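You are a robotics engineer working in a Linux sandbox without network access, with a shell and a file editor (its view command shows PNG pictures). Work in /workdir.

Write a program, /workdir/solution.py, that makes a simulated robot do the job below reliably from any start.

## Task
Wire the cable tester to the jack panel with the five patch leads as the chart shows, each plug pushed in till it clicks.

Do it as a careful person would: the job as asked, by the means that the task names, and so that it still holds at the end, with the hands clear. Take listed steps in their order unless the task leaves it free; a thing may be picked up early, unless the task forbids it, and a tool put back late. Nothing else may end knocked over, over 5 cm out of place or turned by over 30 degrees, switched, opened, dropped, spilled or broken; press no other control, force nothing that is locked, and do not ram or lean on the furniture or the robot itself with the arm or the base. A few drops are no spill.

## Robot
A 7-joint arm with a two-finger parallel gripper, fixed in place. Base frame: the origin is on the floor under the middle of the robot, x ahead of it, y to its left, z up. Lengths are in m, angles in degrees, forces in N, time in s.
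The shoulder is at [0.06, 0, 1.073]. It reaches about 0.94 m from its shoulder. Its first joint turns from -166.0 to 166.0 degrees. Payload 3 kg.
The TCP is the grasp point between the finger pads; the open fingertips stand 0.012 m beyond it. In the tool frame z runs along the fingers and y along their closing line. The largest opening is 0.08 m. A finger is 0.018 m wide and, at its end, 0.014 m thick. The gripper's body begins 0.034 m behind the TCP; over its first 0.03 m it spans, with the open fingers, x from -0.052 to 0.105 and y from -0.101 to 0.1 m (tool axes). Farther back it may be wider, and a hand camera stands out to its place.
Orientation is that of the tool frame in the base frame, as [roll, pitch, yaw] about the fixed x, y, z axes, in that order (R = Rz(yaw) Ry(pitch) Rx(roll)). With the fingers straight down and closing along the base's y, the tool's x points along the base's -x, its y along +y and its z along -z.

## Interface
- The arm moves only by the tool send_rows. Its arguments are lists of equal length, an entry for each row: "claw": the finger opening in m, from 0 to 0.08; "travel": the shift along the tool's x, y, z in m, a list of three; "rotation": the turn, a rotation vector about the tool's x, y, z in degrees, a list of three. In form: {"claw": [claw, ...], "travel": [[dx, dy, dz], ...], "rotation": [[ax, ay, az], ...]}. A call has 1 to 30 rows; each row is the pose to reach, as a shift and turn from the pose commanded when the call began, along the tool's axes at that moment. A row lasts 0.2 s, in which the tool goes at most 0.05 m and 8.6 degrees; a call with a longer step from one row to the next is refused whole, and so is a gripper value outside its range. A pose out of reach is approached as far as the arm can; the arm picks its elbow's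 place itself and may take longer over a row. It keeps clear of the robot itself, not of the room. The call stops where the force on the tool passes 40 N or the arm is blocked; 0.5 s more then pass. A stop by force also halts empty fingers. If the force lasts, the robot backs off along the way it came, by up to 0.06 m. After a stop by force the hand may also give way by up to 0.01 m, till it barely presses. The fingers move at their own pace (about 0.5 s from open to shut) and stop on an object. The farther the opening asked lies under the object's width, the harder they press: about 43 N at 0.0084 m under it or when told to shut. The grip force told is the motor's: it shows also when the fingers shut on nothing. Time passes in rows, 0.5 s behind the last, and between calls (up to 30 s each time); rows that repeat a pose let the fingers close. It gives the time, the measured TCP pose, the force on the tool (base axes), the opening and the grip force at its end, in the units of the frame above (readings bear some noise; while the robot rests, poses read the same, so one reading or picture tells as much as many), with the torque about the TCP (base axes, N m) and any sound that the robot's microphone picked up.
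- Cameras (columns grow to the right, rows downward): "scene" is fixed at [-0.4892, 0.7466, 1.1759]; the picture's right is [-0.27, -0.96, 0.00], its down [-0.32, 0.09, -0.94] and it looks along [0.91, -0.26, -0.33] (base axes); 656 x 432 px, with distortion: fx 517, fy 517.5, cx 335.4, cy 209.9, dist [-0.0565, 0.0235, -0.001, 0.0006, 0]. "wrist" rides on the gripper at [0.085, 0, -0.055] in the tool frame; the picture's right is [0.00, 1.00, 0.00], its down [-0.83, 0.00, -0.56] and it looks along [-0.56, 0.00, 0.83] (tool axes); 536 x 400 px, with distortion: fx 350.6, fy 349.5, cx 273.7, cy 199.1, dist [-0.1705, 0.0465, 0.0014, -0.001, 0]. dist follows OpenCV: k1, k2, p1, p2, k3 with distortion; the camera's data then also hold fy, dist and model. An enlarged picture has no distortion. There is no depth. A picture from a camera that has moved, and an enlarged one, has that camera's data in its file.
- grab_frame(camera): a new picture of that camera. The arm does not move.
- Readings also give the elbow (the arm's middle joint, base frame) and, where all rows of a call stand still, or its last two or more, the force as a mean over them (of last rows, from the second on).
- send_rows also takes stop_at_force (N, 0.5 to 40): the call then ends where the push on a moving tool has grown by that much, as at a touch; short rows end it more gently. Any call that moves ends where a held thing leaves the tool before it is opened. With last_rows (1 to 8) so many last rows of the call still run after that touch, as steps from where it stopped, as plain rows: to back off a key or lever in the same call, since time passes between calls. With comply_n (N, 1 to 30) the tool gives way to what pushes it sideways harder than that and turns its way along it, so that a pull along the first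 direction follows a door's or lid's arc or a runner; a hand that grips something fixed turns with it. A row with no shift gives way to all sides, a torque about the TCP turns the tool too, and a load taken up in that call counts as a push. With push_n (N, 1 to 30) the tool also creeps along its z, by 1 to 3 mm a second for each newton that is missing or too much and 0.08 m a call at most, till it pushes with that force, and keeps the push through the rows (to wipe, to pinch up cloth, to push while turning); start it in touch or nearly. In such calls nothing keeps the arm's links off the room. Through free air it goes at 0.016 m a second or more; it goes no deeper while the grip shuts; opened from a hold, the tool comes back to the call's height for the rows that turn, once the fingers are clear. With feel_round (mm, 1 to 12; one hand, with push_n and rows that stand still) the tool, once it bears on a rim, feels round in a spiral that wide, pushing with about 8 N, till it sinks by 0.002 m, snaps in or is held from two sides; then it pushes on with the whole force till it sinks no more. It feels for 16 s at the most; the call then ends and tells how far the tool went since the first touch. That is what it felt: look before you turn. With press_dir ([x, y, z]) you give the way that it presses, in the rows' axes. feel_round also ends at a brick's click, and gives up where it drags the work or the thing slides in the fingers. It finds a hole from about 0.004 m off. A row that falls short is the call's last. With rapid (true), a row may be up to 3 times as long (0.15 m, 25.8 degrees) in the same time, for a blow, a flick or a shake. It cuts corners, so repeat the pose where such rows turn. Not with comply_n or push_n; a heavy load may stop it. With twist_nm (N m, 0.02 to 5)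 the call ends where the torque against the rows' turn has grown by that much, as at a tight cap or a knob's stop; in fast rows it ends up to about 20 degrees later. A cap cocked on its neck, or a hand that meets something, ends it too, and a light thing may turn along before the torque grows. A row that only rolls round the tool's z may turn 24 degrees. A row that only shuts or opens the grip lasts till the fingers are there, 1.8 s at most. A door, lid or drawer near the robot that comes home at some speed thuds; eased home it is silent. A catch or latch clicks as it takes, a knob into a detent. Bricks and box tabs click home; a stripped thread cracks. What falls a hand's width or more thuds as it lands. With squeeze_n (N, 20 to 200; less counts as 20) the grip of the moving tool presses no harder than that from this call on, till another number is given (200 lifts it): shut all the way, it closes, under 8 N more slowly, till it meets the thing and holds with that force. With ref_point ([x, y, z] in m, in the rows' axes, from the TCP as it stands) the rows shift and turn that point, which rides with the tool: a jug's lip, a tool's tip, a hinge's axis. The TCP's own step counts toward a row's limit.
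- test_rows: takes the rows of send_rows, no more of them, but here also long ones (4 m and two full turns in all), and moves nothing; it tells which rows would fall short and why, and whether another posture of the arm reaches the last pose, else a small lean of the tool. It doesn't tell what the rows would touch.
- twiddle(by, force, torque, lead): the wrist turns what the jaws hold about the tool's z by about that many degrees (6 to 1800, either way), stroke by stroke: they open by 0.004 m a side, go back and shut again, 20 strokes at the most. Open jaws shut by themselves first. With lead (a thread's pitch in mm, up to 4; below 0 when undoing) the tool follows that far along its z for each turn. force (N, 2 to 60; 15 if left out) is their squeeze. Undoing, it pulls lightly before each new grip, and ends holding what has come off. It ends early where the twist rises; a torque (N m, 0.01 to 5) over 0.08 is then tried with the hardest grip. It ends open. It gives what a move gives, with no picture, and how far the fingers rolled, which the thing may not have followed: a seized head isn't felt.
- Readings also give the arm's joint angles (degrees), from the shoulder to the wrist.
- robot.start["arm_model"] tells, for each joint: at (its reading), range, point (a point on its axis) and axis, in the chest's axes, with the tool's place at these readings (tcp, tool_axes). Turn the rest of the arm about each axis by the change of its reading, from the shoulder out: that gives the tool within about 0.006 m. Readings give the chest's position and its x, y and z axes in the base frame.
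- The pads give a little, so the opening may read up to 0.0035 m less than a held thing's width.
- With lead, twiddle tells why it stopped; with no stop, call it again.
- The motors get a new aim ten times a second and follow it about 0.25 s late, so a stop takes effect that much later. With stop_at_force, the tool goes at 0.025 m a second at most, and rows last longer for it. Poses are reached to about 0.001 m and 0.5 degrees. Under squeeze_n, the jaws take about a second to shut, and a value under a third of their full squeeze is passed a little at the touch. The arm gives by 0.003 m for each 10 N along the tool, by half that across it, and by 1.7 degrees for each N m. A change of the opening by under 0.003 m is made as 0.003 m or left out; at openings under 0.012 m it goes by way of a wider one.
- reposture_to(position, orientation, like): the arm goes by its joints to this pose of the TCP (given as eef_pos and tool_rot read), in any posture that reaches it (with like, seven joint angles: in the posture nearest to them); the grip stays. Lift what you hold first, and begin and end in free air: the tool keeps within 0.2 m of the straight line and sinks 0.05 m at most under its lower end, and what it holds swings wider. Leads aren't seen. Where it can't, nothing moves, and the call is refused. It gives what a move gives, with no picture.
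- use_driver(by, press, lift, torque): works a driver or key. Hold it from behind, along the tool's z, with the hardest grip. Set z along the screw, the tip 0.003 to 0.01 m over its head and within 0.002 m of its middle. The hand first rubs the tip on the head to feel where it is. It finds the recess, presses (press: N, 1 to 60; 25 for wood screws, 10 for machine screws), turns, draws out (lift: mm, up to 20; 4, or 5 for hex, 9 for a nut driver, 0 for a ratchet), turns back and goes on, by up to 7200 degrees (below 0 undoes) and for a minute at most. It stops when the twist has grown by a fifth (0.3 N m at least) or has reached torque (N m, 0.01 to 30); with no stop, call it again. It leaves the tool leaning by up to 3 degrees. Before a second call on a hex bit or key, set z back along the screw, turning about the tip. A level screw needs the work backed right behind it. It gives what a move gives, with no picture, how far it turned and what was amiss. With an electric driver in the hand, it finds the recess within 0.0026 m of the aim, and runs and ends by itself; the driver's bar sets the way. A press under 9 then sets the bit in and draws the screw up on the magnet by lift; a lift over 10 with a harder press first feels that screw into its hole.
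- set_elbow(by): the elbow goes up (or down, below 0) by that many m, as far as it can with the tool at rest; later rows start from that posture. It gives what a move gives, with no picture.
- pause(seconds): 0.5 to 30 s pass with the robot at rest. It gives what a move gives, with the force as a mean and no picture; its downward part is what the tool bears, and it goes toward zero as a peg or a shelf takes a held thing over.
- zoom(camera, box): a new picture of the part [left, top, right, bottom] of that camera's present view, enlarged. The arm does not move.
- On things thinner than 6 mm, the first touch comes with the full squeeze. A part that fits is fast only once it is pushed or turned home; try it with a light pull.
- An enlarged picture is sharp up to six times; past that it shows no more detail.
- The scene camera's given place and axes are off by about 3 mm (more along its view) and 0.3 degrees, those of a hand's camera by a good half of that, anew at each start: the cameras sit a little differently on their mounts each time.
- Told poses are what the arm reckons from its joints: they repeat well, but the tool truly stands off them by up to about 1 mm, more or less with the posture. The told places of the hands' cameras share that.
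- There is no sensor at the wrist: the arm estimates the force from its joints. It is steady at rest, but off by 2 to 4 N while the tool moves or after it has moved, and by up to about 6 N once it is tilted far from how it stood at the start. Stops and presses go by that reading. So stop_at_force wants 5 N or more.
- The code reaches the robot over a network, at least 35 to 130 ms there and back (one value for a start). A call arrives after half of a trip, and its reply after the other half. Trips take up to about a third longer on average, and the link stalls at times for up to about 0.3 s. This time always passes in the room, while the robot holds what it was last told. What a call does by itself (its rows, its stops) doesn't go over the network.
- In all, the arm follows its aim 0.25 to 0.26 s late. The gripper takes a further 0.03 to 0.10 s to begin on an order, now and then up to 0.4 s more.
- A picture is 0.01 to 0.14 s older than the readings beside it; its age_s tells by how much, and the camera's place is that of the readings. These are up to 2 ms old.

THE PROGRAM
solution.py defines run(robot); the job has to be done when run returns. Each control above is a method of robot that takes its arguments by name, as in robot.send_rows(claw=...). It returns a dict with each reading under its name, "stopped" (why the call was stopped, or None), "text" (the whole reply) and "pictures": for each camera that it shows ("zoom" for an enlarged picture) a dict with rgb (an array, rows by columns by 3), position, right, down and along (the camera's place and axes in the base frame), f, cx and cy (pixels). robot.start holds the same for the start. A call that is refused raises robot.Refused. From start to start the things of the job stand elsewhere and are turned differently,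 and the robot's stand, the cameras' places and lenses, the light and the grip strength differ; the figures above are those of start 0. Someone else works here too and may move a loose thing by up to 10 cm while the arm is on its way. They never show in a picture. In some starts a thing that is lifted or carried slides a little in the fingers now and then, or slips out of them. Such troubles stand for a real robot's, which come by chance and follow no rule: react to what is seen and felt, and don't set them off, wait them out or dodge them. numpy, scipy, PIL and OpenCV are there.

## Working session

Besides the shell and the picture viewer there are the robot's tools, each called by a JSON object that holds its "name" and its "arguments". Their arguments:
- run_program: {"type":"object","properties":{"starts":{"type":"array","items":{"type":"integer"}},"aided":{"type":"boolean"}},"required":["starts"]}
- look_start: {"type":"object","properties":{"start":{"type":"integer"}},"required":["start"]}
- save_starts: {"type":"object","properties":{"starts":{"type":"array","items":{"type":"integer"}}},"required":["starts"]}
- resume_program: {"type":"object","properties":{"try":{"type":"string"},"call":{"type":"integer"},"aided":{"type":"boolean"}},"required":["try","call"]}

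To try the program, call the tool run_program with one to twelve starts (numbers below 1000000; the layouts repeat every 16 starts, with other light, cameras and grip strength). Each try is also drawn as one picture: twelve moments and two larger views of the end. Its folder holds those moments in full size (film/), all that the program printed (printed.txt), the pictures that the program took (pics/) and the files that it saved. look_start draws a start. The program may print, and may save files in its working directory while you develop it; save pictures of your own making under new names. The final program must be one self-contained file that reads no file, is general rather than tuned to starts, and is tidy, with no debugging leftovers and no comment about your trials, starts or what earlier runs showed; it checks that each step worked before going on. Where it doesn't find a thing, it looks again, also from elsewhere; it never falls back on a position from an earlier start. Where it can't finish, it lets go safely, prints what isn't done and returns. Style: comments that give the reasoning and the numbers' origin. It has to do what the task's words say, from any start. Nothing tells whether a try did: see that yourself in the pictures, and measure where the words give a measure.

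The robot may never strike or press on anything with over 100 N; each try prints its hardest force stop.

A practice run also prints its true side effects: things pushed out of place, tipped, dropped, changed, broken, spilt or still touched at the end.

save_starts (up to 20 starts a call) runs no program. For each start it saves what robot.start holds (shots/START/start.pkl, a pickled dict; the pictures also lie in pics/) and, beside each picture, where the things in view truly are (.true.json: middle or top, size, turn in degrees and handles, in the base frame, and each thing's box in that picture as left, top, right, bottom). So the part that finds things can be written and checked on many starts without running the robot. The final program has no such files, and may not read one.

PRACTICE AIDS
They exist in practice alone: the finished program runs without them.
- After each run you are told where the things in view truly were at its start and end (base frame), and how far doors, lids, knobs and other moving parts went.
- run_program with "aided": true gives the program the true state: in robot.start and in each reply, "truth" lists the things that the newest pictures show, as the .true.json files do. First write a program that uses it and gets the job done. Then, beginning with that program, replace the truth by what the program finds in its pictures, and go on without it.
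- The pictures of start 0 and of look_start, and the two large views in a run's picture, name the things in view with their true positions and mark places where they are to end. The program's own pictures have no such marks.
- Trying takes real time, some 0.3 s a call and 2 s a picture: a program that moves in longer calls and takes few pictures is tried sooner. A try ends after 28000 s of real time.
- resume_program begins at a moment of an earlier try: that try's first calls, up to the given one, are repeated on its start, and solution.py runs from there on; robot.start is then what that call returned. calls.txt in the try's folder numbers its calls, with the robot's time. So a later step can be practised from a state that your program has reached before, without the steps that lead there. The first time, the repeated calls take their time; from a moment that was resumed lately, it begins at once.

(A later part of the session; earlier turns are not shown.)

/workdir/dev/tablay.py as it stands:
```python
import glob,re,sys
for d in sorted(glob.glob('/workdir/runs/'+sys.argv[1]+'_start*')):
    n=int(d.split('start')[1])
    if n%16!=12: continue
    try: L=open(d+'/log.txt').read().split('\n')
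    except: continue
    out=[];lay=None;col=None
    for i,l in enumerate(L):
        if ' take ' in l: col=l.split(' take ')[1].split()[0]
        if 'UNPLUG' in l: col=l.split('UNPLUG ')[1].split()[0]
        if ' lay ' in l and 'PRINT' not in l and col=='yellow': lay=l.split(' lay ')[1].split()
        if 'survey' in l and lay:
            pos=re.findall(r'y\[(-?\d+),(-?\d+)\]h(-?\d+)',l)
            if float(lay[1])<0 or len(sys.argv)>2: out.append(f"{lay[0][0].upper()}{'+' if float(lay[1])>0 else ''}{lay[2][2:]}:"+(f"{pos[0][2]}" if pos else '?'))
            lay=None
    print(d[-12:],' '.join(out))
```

```bash
cd /workdir; mkdir -p old/dev_077; cp dev/p[1-8]_*.py old/dev_077/; python dev/tablay.py '077'; grep -n "yellow\|lay \|set down\|push" runs/077_start700/log.txt | sed 's/survey.*|.*\(y\[[^ ]*\).*/survey \1/' | cut -c1-130 | head -70; echo; grep "yellow\|lay \|set down" runs/077_start556/log.txt | cut -c1-120 | head -24
```

```text
077_start556 T34:-101
077_start572 T34:-103
077_start588 T34:-105
077_start700 T34:-105 P28:-116 P31:-120 T22:-122 P25:-114 T28:-116 P22:-111 T22:-125 P34:-99
077_start716 T34:-99
077_start732 T34:-103
5:[56s #10 c34]  lay K 1.0 0.14 [  0. 300.] 195
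8:[82s #10 c43]  set down [7, 302, -27]
10:[121s #14 c59]  close yellow sc 0.92 moved [1.  1.1]
11:[121s #14 c59]  take yellow 180 0 skew 0  twist -5
13:[133s #14 c68]  set down [-144, 41, -26]
15:[167s #18 c84]  close yellow sc 0.91 moved [1.5 0.7]
16:[167s #18 c84]  take yellow 0 25 skew -15  twist 157
18:[176s #18 c90]  lay tester -1.0 0.34
19:[197s #18 c98] STOPPED send_rows ['push_n', 'feel_round', 'press_dir'] stopped in row 3: it sank and bears again, or is held fr
20:[207s #18 c98]   push 30 4 False [19.6  0.1 -3.8] [40,27,21,150,39,-23,-28] it sank and bears again, or is held from two sides;
21:[218s #18 c101]   push 30 6 True [26.7  0.2 -0.3] [44,26,18,148,43,-19,-30] 
24:[247s #22 c114]  close yellow sc 0.92 moved [-1.7  0.1]
25:[247s #22 c114]  take yellow 180 0 skew -60  twist 45
26:[255s #22 c120] PRINT Trying again, as the fingers missed the yellow plug.
28:[282s #26 c133]  close yellow sc 0.83 moved [-1.   1.3]
29:[282s #26 c133]  take yellow 180 0 skew -15  twist 55
31:[294s #26 c141]  set down [-134, -194, -26]
33:[328s #30 c157]  close yellow sc 0.9 moved [-1.   0.4]
34:[328s #30 c157]  take yellow 0 25 skew 15  twist -108
36:[345s #30 c166]  take yellow 0 25 skew 15  twist -109 roll 20.0
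39:[360s #30 c177]  take yellow 0 25 skew 15  twist -108
41:[371s #30 c185] PRINT Trying again, as the yellow plug lies on its side.
43:[390s #33 c195]  UNPLUG yellow tester
45:[411s #33 c201]  lay panel 1 0.28
48:[441s #33 c212]   push 30 4 True [23.1  0.6  0.4] [-48,49,54,134,-96,20,39] 
50:[469s #37 c225]  close yellow sc 0.78 moved [3.1 0.1]
51:[469s #37 c225]  take yellow 0 25 skew 0  twist 62
53:[484s #37 c235]  take yellow 0 25 skew 0  twist 62 roll 20.0
55:[497s #37 c245]  take yellow 0 25 skew 0  twist 62 roll -20.0
57:[511s #37 c255] PRINT Trying again, as the yellow plug lies on its side.
60:[529s #40 c265]  UNPLUG yellow panel
62:[550s #40 c271]  lay tester 1 0.28
63:[589s #40 c279]   push 30 4 False [11.5  0.5  1.3] [6,27,35,139,-122,12,110] 
64:[609s #40 c282]   push 30 6 False [10.7 -0.2  6.3] [-2,28,42,140,-119,15,104] 
65:[630s #40 c287]   push 30 6 False [10.4  6.5  1. ] [-10,34,51,142,-128,23,110] 
66:[652s #40 c292]   push 30 6 False [10.3  6.6  1.3] [-23,45,61,145,-135,35,107] 
67:[673s #40 c297]   push 30 6 False [11.5 -1.6  6.3] [-27,48,64,145,-124,35,93] 
68:[695s #40 c302]   push 30 6 False [13.4  2.6  7.3] [-24,46,63,143,-105,32,80] 
69:[696s #40 c303]  lay K 1 0.14 [-60. 330.] 195
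72:[718s #40 c311]  set down [-53, 332, -27]
73:[724s #40 c315] PRINT Trying again, as the yellow plug did not click into the tester.
78:[776s #44 c338]  lay panel 1.0 0.28
79:[807s #44 c347]   push 30 4 True [23.6 -0.1  2. ] [2,30,13,129,51,7,-82] 
84:[853s #48 c370]   push 30 4 True [23.  -0.8  1.9] [83,27,-23,136,112,4,-92] 
90:[895s #52 c391]  lay tester -1.0 0.31
91:[927s #52 c399]   push 30 4 True [24.3  0.1  1.3] [32,27,16,129,126,-10,-128] 
97:[977s #56 c424]   push 30 4 True [24.6  0.4  2.7] [-48,49,46,123,-65,14,1] 
102:[1020s #60 c445]  lay panel 1.0 0.31
103:[1052s #60 c455]   push 30 4 True [24.8  0.   1.8] [7,27,17,133,71,1,-94] 
108:[1096s #64 c478]   push 30 4 True [23.7 -0.3  2.3] [78,28,-34,138,106,14,-99] 
110:[1126s #68 c490]  close yellow sc 0.89 moved [ 0.7 -0.1]
111:[1126s #68 c490]  take yellow 0 0 skew 0 cord twist 199
113:[1141s #68 c499]  set down [71, 309, -31]
115:[1181s #72 c516]  close yellow sc 0.9 moved [ 2.2 -0.2]
116:[1181s #72 c516]  take yellow 0 0 skew 30 cord twist -84
118:[1194s #72 c525]  set down [135, 418, -31]
123:[1239s #76 c547]  lay panel 1.0 0.28
124:[1272s #76 c556]   push 30 4 False [16.6 -0.1  2.1] [-15,32,43,146,40,-16,-66] it sank and bears again, or is held from two si
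125:[1279s #76 c560]   push 30 6 False [18.7 -0.5  0.1] [-14,32,42,146,39,-16,-66] it sank and bears again, or is held from two si
126:[1287s #76 c564]   push 30 6 True [22.9  0.4  0.2] [-20,37,47,146,33,-22,-64] 
131:[1339s #80 c590]   push 30 4 True [23.1 -0.   2.3] [97,31,-42,139,107,14,-86] 
134:[1375s #84 c605]  close yellow sc 0.92 moved [-1.4 -0.5]
135:[1375s #84 c605]  take yellow 0 25 skew 0  twist 171
137:[1383s #84 c611]  lay panel 1.0 0.31
138:[1424s #84 c620]   push 30 4 True [24.3  0.4  1. ] [-12,30,33,144,23,-11,-53] 
140:[1450s #88 c633]  close yellow sc 0.94 moved [-0.5  0.5]
141:[1450s #88 c633]  take yellow 0 25 skew 0  twist -9
143:[1464s #88 c642]  take yellow 0 25 skew 0  twist -9 roll 20.0
145:[1481s #88 c653]  take yellow 0 25 skew 0  twist -10 roll -20.0
147:[1497s #88 c664] PRINT Trying again, as the yellow plug lies on its side.

[54s #10 c33]  lay K 1.0 0.14 [  0. 300.] 195
[80s #10 c42]  set down [7, 302, -27]
[119s #14 c58]  close yellow sc 0.91 moved [-1.1  1. ]
[119s #14 c58]  take yellow 180 0 skew 0  twist -5
[131s #14 c66]  set down [-144, 40, -26]
[164s #18 c82]  close yellow sc 0.89 moved [2.9 2.5]
[164s #18 c82]  take yellow 0 25 skew -15  twist 157
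[173s #18 c88]  lay tester -1.0 0.34
[242s #22 c112]  close yellow sc 0.91 moved [-1.2  0.8]
[242s #22 c112]  take yellow 180 0 skew -60  twist 52
[252s #22 c119]  set down [-109, -211, -26]
[284s #26 c134]  close yellow sc 0.83 moved [-0.9  0.6]
[284s #26 c134]  take yellow 0 0 skew 0  twist -108
[299s #26 c143]  set down [-137, -180, -26]
[329s #30 c158]  close yellow sc 0.92 moved [-0.9  1.4]
[329s #30 c158]  take yellow 0 25 skew 15  twist -97
[344s #30 c167]  take yellow 0 25 skew 15  twist -97 roll 20.0
[412s #34 c201]  lay tester -1.0 0.28
[530s #42 c255]  lay panel 1.0 0.28
[649s #50 c308]  lay tester 1.0 0.28
[779s #58 c364]  lay tester 1.0 0.28
```

View /workdir/runs/077_start700/film.png

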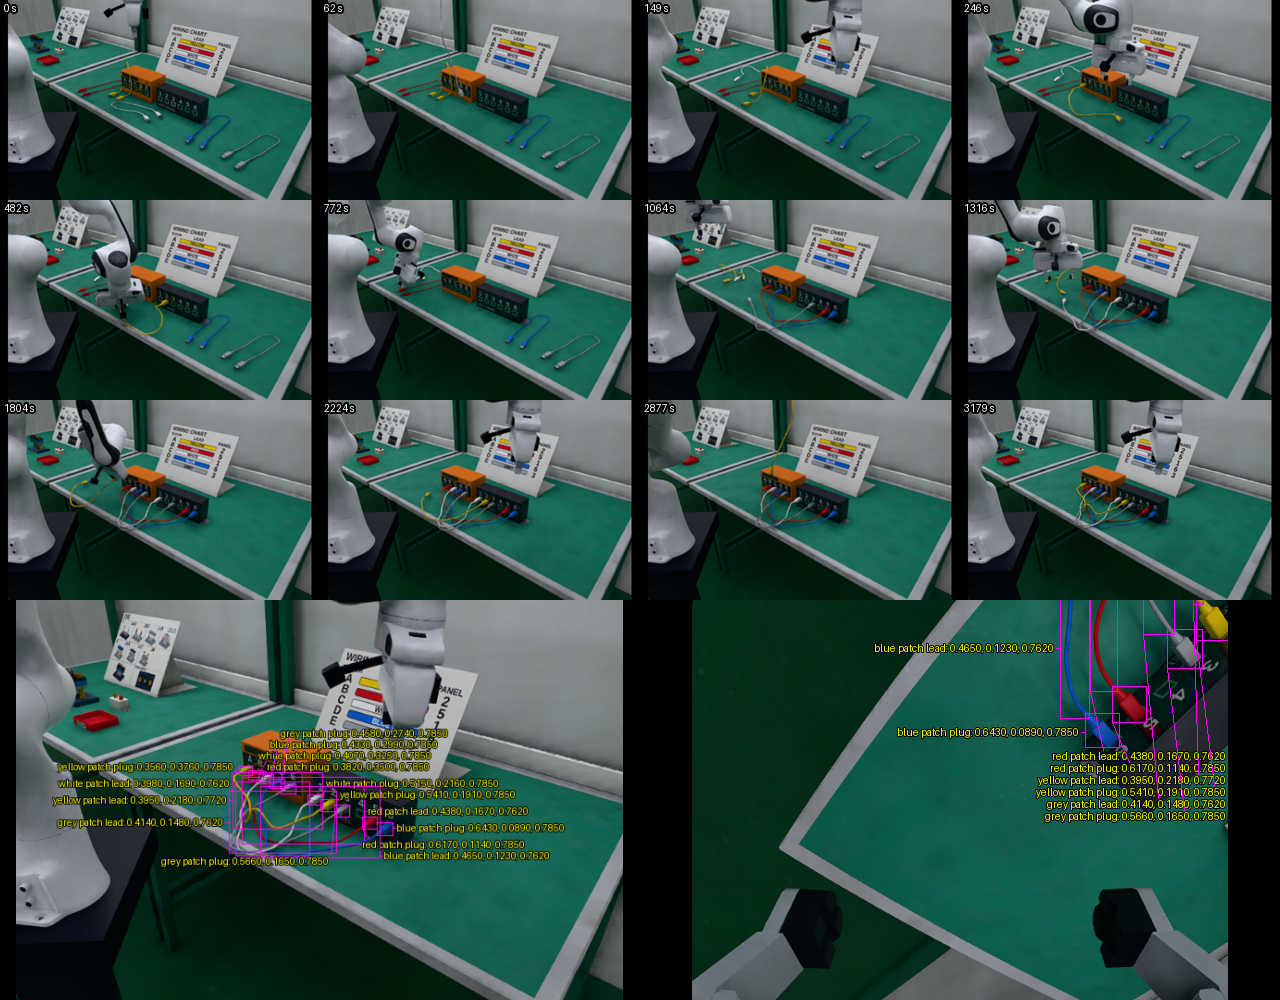

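```bash
cd /workdir; cat dev/p1_geom.py dev/p2_arm.py
```

```text
"""Wire the cable tester to the jack panel with the five patch leads.

The hand's camera finds the tester, the panel and the chart, and reads the chart.
The rest goes in rounds, each of which begins with a fresh look over the bench:

1. Take a loose plug by its sides; one that lies badly is first moved to a free place.
2. Lift its lead till it hangs, lay it along the boxes and push the plug in till it clicks.
3. Find the lead's other plug where it has landed, and push that into the other box.

Every step is checked by the grip, the click or a picture. After a mishap the hand
is cleared, and the next round goes on from what the pictures then show.
Lengths are in m, angles in degrees and forces in N.
"""
import collections
import contextlib
import itertools
import re

import cv2
import numpy as np
from scipy import ndimage
from scipy.optimize import least_squares, linear_sum_assignment
from scipy.spatial.transform import Rotation

UP = np.array([0.0, 0.0, 1.0])
GRAIN = 12.0  # grey levels added before a ratio, so that dark noise is no edge


# ---------------------------------------------------------------- geometry

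def unit(v):
    v = np.asarray(v, float)
    return v / np.linalg.norm(v, axis=-1, keepdims=True)


def wrap(angle):
    """An angle in degrees, brought into -180..180."""
    return (angle + 180.0) % 360.0 - 180.0


def level(heading):
    """The horizontal unit vector with this heading."""
    return np.array([np.cos(np.radians(heading)), np.sin(np.radians(heading)), 0.0])


def heading_of(v):
    return float(np.degrees(np.arctan2(v[1], v[0])))


def turned(heading, pitch=0.0, roll=0.0):
    """Axes (x ahead, y left, z up) at a heading; a positive pitch raises x."""
    return Rotation.from_euler("ZYX", [heading, -pitch, roll], degrees=True).as_matrix()


def tool_axes(heading, tilt=0.0, roll=0.0):
    """The hand pointing down, its camera trailing behind `heading`.

    A positive tilt swings the fingertips forward, so the hand leans back.
    """
    return turned(heading, 0.0, roll) @ turned(0.0, tilt) @ np.diag([-1.0, 1.0, -1.0])


def grid(*ranges):
    """All combinations of the values in `ranges`, one to a row."""
    return np.stack(np.meshgrid(*ranges, indexing="ij"), -1).reshape(-1, len(ranges))


def span(half, step):
    """Values from -half to half, zero among them."""
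    n = int(round(half / step))
    return np.arange(-n, n + 1) * step


def along(a, b, n):
    """n points spread evenly from a to b."""
    return np.linspace(np.asarray(a, float), np.asarray(b, float), n)


class View:
    """A picture with its camera model; `shift` corrects the camera's place."""

    def __init__(self, picture, shift=(0.0, 0.0, 0.0)):
        self.rgb = np.ascontiguousarray(picture["rgb"])
        self.origin = np.asarray(picture["position"], float) + shift
        self.axes = np.array([picture["right"], picture["down"], picture["along"]], float)
        self.focal = np.array([picture["f"], picture.get("fy", picture["f"])], float)
        self.centre = np.array([picture["cx"], picture["cy"]], float)
        self.dist = np.asarray(picture.get("dist", np.zeros(5)), float)
        self.size = np.array(self.rgb.shape[1::-1])
        self.colour = cv2.GaussianBlur(self.rgb.astype(np.float32), (0, 0), 0.7)
        self.grey = self.colour.mean(2)
        # On a log scale an edge has the same contrast in light and in shade.
        self.bright = np.log(self.grey + GRAIN)

    def project(self, points):
        c = (np.asarray(points, float) - self.origin) @ self.axes.T
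        depth = np.maximum(c[..., 2], 1e-6)
        x, y = c[..., 0] / depth, c[..., 1] / depth
        k1, k2, p1, p2, k3 = self.dist
        # Far outside the picture the lens polynomial would fold back into it.
        r2 = np.minimum(x * x + y * y, 1.5)
        radial = 1 + r2 * (k1 + r2 * (k2 + r2 * k3))
        xy = np.clip(x * y, -1.0, 1.0)
        u = x * radial + 2 * p1 * xy + p2 * (r2 + 2 * np.minimum(x * x, 1.5))
        v = y * radial + 2 * p2 * xy + p1 * (r2 + 2 * np.minimum(y * y, 1.5))
        return np.stack([u, v], -1) * self.focal + self.centre

    def ray(self, pixels):
        pixels = np.asarray(pixels, float)
        matrix = np.array([[self.focal[0], 0, self.centre[0]],
                           [0, self.focal[1], self.centre[1]], [0, 0, 1.0]])
        flat = cv2.undistortPoints(pixels.reshape(-1, 1, 2), matrix, self.dist)
        return flat.reshape(pixels.shape) @ self.axes[:2] + self.axes[2]

    def at_height(self, pixels, z):
        d = self.ray(pixels)
        return self.origin + d * (z - self.origin[2]) / d[..., 2:]

    def shows(self, pixels, margin=2):
        return ((pixels >= margin) & (pixels <= self.size - 1 - margin)).all(-1)

    def sample(self, layer, pixels):
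        """A layer's values at any array of pixels, interpolated."""
        flat = np.clip(pixels.reshape(-1, 2), -5, 5000).astype(np.float32)
        # remap takes at most 32767 columns, so the list is folded into rows.
        folded = np.resize(flat, (len(flat) // 1024 + 1, 1024, 2))
        values = cv2.remap(layer, folded, None, cv2.INTER_LINEAR,
                           borderMode=cv2.BORDER_REPLICATE)
        values = values.reshape(-1, *layer.shape[2:])[:len(flat)]
        return values.reshape(*pixels.shape[:-1], *layer.shape[2:])


# ------------------------------------------------------------ edge fitting

class Outline:
    """Points on a thing's edges, in its own axes.

    Each has a tangent and a direction across the edge, toward the bright side
    where one side is known to be brighter.
    """

    def __init__(self, segments, spacing):
        points, tangents, across, group = [], [], [], []
        for index, (a, b, side) in enumerate(segments):
            step = np.subtract(b, a)
            n = max(2, int(round(np.linalg.norm(step) / spacing)))
            points.append(along(a, b, n))
            tangents.append(np.tile(unit(step), (n, 1)))
            across.append(np.tile(unit(side), (n, 1)))
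            group += [index] * n
        self.points, self.tangents, self.across = map(np.vstack, (points, tangents, across))
        self.group = np.array(group)

    def seen_in(self, view, origin, axes):
        """The points' pixels and the edges' unit normals there."""
        world = origin + self.points @ axes.T
        pixels = view.project(world)
        tangent = unit(view.project(world + 1e-4 * self.tangents @ axes.T) - pixels + 1e-12)
        normal = np.stack([-tangent[:, 1], tangent[:, 0]], -1)
        side = view.project(world + 1e-4 * self.across @ axes.T) - pixels
        return pixels, normal * np.where((normal * side).sum(1) < 0, -1.0, 1.0)[:, None]


def find_edges(view, pixels, normals, reach, least):
    """Where, within `reach` pixels along each normal, the picture brightens most.

    `least` is the smallest relative step that counts. The place itself comes
    from the plain values, as a log scale would pull it toward the dark side.
    """
    steps = span(reach + 1.5, 0.5)
    profile = view.sample(view.grey, pixels[:, None] + normals[:, None] * steps[:, None])
    slope = profile[:, 4:] - profile[:, :-4]
    best = np.argmax(slope[:, 1:-1], 1) + 1
    rows = np.arange(len(pixels))
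    before, peak, after = (slope[rows, best + k] for k in (-1, 0, 1))
    good = (peak > least * (profile[rows, best] + GRAIN)) & (peak >= before) & (peak >= after)
    fine = np.clip(0.5 * (before - after) / (before - 2 * peak + after - 1e-9), -0.5, 0.5)
    return (pixels + normals * (steps[best + 2] + 0.5 * fine)[:, None],
            good & view.shows(pixels, reach + 2))


def fit_outline(view, outline, pose_of, start, spread, reaches, usable=None, least=0.12):
    """Move an outline onto the picture's edges.

    pose_of turns the parameters into (origin, axes); `spread` is how far each
    may be expected to lie from `start`. Returns the parameters and, for each
    point, whether it ended within 0.7 pixels of an edge.
    """
    start, spread = np.asarray(start, float), np.asarray(spread, float)
    scaled = np.zeros(len(start))
    for reach in reaches:
        pixels, normals = outline.seen_in(view, *pose_of(start + scaled * spread))
        edges, good = find_edges(view, pixels, normals, reach, least)
        if usable is not None:
            good &= usable

        def misses(s):
            origin, axes = pose_of(start + s * spread)
            return ((view.project(origin + outline.points @ axes.T) - edges) * normals).sum(1)

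        scaled = least_squares(lambda s: np.r_[misses(s)[good], 0.3 * s], scaled, loss="cauchy",
                               f_scale=max(0.3, reach / 6), diff_step=None, max_nfev=20).x
    return start + scaled * spread, good & (np.abs(misses(scaled)) < 0.7)


def edge_scores(view, outline, origins, axes, width):
    """How well the outline lies on brightening edges, for many origins at once."""
    _, normals = outline.seen_in(view, origins.mean(0), axes)
    pixels = view.project(origins[:, None] + outline.points @ axes.T)
    step = (view.sample(view.bright, pixels + width * normals)
            - view.sample(view.bright, pixels - width * normals))
    return (np.clip(step, -0.4, 0.4) * view.shows(pixels)).mean(1)


# ----------------------------------------------------------------- the arm

SHOULDER = np.array([0.06, 0.0, 1.073])
CAMERA_PLACE = np.array([0.085, 0.0, -0.055])  # tool axes, from the robot's data
CAMERA_SLANT = 34.3                            # degrees between its view and the fingers
OPEN = 0.08
TRAVEL_Z = 0.93  # TCP height at which the hand, leaning or not, clears both boxes
# From the arm's model: the wrist's centre lies 0.207 m behind the TCP and gets
# 0.79 m from the shoulder. The twist is the last joint's range, less a margin.
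WRIST_BACK, WRIST_REACH = 0.207, 0.79
TWIST_RANGE = (-112.0, 205.0)


class Trouble(Exception):
    """A step did not work out; the message says which."""


class Caught(Trouble):
    """The force limit has stopped the arm; going on would only tug or push again."""


class Pose:
    """A pose of the hand. Its heading is never wrapped, so it also tells the
    way round that the wrist has to turn."""

    def __init__(self, position, heading, tilt=0.0, roll=0.0):
        self.position = np.array(position, float)
        self.heading, self.tilt, self.roll = float(heading), float(tilt), float(roll)

    @property
    def axes(self):
        return tool_axes(self.heading, self.tilt, self.roll)

    @property
    def twist(self):
        """The heading against the arm's own; the last joint follows this."""
        return self.heading - heading_of(self.position - SHOULDER)

    @property
    def reach_left(self):
        """How much farther the arm could stretch; none where the wrist cannot turn so."""
        if not TWIST_RANGE[0] < self.twist < TWIST_RANGE[1]:
            return -np.inf
        return WRIST_REACH - np.linalg.norm(self.position - WRIST_BACK * self.axes[:, 2] - SHOULDER)

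    def unwound(self):
        """The same pose with the heading that lies best in the wrist's range."""
        off = self.twist - np.mean(TWIST_RANGE)
        return Pose(self.position, self.heading + wrap(off) - off, self.tilt, self.roll)

    def pulled_in(self, nearest, farthest):
        """The pose moved, if need be, to between these distances from the robot's axis."""
        out = (self.position - SHOULDER) * (1, 1, 0)
        return self.shifted(unit(out) * np.clip(np.linalg.norm(out), nearest, farthest) - out)

    def shifted(self, by):
        return Pose(self.position + by, self.heading, self.tilt, self.roll)

    def at_height(self, z):
        return self.shifted((z - self.position[2]) * UP)

    def near(self, other, distance, angle):
        off = Rotation.from_matrix(self.axes.T @ other.axes).magnitude()
        return np.linalg.norm(other.position - self.position) < distance and np.degrees(off) < angle

    def toward(self, other, share):
        mix = lambda a, b: a + share * (b - a)
        return Pose(mix(self.position, other.position), mix(self.heading, other.heading),
                    mix(self.tilt, other.tilt), mix(self.roll, other.roll))


def steps_between(a, b, step, turn):
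    """Poses from a (left out) to b, at most `step` m and `turn` degrees apart."""
    angle = abs(b.heading - a.heading) + abs(b.tilt - a.tilt) + abs(b.roll - a.roll)
    n = int(np.ceil(max(np.linalg.norm(b.position - a.position) / step, angle / turn, 1e-6)))
    return [a.toward(b, (k + 1) / n) for k in range(n)]


def round_the_base(a, b):
    """Way points from a to b on an arc round the robot, which a chord might graze."""
    polar = lambda p: np.array([np.hypot(*(p - SHOULDER)[:2]), heading_of(p - SHOULDER)])
    first, last = polar(a.position), polar(b.position)
    n = int(abs(last[1] - first[1]) // 15) + 1
    way = [a.toward(b, (k + 1) / n) for k in range(n)]
    for pose, (radius, bearing) in zip(way, along(first, last, n + 1)[1:]):
        pose.position[:2] = (SHOULDER + radius * level(bearing))[:2]
    return way


def camera_pose(target, heading, distance, tilt=0.0):
    """The pose from which the hand's camera looks straight at `target`."""
    axes = tool_axes(heading, tilt)
    slant = np.radians(CAMERA_SLANT)
    seen = CAMERA_PLACE + distance * np.array([-np.sin(slant), 0.0, np.cos(slant)])
    return Pose(target - axes @ seen, heading, tilt).unwound()


def bearing_of(point):
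    return heading_of(point - SHOULDER)


def heard(reply):
    return re.findall(r"\w+", " ".join(re.findall(r"heard: (.*)", reply.get("text", ""))))


class Arm:
    """The robot's controls, in terms of poses in the base frame."""

    def __init__(self, robot):
        self.robot = robot
        self.pose = None
        self.camera_shift = np.zeros(3)  # tool axes
        self.tugged = False  # something may have pulled at a plug in its jack
        self.take(robot.start)
        self.claw = min(self.width, OPEN)

    def call(self, control, **arguments):
        """Use a control. A plug that leaves its jack pops, and any reply may tell of it."""
        reply = control(**arguments)
        self.tugged |= "pop" in heard(reply)
        return reply

    def take(self, reply):
        """Keep the readings of a reply."""
        self.reply = reply
        self.axes = Rotation.from_euler("xyz", reply["tool_rot"], degrees=True).as_matrix()
        self.width = float(reply["width"])
        position = np.array(reply["eef_pos"], float)
        heading, roll, dip = Rotation.from_matrix(
            self.axes @ np.diag([-1.0, 1.0, -1.0])).as_euler("ZXY", degrees=True)
        # The last joint says how many turns the heading holds.
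        rough = heading_of(position - SHOULDER) - reply["joint angles"][6]
        self.pose = Pose(position, rough + wrap(heading - rough), -dip, roll)

    def check_force(self):
        if "passed its limit" in (self.reply["stopped"] or ""):
            self.tugged = True
            raise Caught("the hand has caught on something")

    def rows(self, poses):
        travel = [(self.axes.T @ (p.position - self.pose.position)).tolist() for p in poses]
        rotation = [Rotation.from_matrix(self.axes.T @ p.axes).as_rotvec(degrees=True).tolist()
                    for p in poses]
        return {"claw": [self.claw] * len(poses), "travel": travel, "rotation": rotation}

    def send(self, poses, **options):
        self.take(self.call(self.robot.send_rows, **self.rows(poses), **options))

    def move(self, *way, step=0.04, turn=8.0, **options):
        """Go through the poses of `way`. False if the arm was stopped or fell short."""
        poses = []
        for a, b in zip((self.pose,) + way, way):
            poses += steps_between(a, b, step, turn)
        while poses:
            # A rotation vector ends at half a turn, so a call stays well under that.
            n = sum(1 for _ in itertools.takewhile(
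                lambda p: abs(p.heading - self.pose.heading) < 150, poses[:28]))
            part, poses = poses[:n], poses[n:]
            part = steps_between(self.pose, part[0], 0.048, 8.4) + part[1:]
            self.send(part, **options)
            self.check_force()
            if self.reply["stopped"] or not self.pose.near(part[-1], 0.006, 3.0):
                return False
        return True

    def can_reach(self, *way):
        poses = []
        for a, b in zip((self.pose,) + way, way):
            poses += steps_between(a, b, 1.0, 80.0)
        return "every row is in reach" in self.call(self.robot.test_rows, **self.rows(poses))["text"]

    def rise(self, z):
        """Go up to at least this height. A hand that leans toward the robot may
        run the arm into a joint's limit; it then straightens up on the way."""
        above = self.pose.at_height(max(self.pose.position[2], z))
        if not (self.pose.near(above, 0.003, 1.0) or self.move(above)):
            self.move(Pose(above.position, above.heading))

    def travel(self, pose):
        """Go round the robot to a pose high over the bench."""
        if not self.move(*round_the_base(self.pose, pose)):
            self.reposture(pose)

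    def unwind(self):
        """Where the wrist or the shoulder is almost straight, the arm winds up its
        third and fifth joints; left so, it would soon run into a joint's limit."""
        joints, here = self.reply["joint angles"], self.pose
        if max(abs(joints[2]), abs(joints[4])) > 25 and not self.reposture(here):
            # Half a metre out the upper arm stands upright, and the joints can undo each
            # other on the spot. The rise takes a lead that hangs from the hand over the boxes.
            above = here.shifted(0.06 * UP)
            self.move(above, above.pulled_in(0.5, 0.56), step=0.02)
            self.reposture(self.pose)
            self.move(above, here, step=0.02)

    def reposture(self, pose):
        """Go to a pose by the joints, with the arm in one plane and the elbow up."""
        try:
            self.take(self.call(
                self.robot.reposture_to, position=pose.position.tolist(),
                orientation=Rotation.from_matrix(pose.axes).as_euler("xyz", degrees=True).tolist(),
                like=[bearing_of(pose.position), 0, 0, 130, 0, 50, -pose.twist]))
        except self.robot.Refused:
            return False
        self.check_force()
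        return True

    def push(self, direction, force, spiral):
        """Creep ahead and feel for a hole; True if something clicked."""
        self.send([self.pose] * 3, push_n=force, feel_round=spiral,
                  press_dir=(self.axes.T @ direction).tolist())
        return "snap" in heard(self.reply)

    def settle(self, pose, within=0.0005):
        """Take out the millimetre by which a move misses its pose."""
        for _ in range(2):
            if not self.pose.near(pose, within, 0.4):
                self.move(pose)

    def set_claw(self, claw):
        self.claw = min(claw, OPEN)
        self.send([self.pose] * 3)

    def look(self):
        picture = self.call(self.robot.grab_frame, camera="wrist")["pictures"]["wrist"]
        return View(picture, self.axes @ self.camera_shift)

    def calibrate(self):
        """Find how the camera sits on its mount, from the fingers in its picture.

        Each black pad meets its grey finger in two straight edges that show
        against any background (their places were measured in pictures).
        """
        edges = []
        for side in (-1, 1):
            back, top = side * (self.width / 2 + 0.00944), side * (self.width / 2 + 0.008)
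            edges += [((0.0087, back, -0.0026), (0.0087, back, 0.0094), (0, side, 0)),
                      ((0.0047, top, -0.0046), (-0.0063, top, -0.0046), (0, side, 0))]
        outline, view = Outline(edges, 0.0005), self.look()
        offsets = grid(*[span(0.006, 0.00075)] * 3)
        scores = edge_scores(view, outline, self.pose.position + offsets @ self.axes.T,
                             self.axes, 2.0)
        offset, met = fit_outline(view, outline,
                                  lambda q: (self.pose.position + self.axes @ q, self.axes),
                                  offsets[scores.argmax()], [0.003] * 3, (4, 2, 2))
        if met.mean() < 0.85:
            return False
        self.camera_shift -= offset
        return True
```

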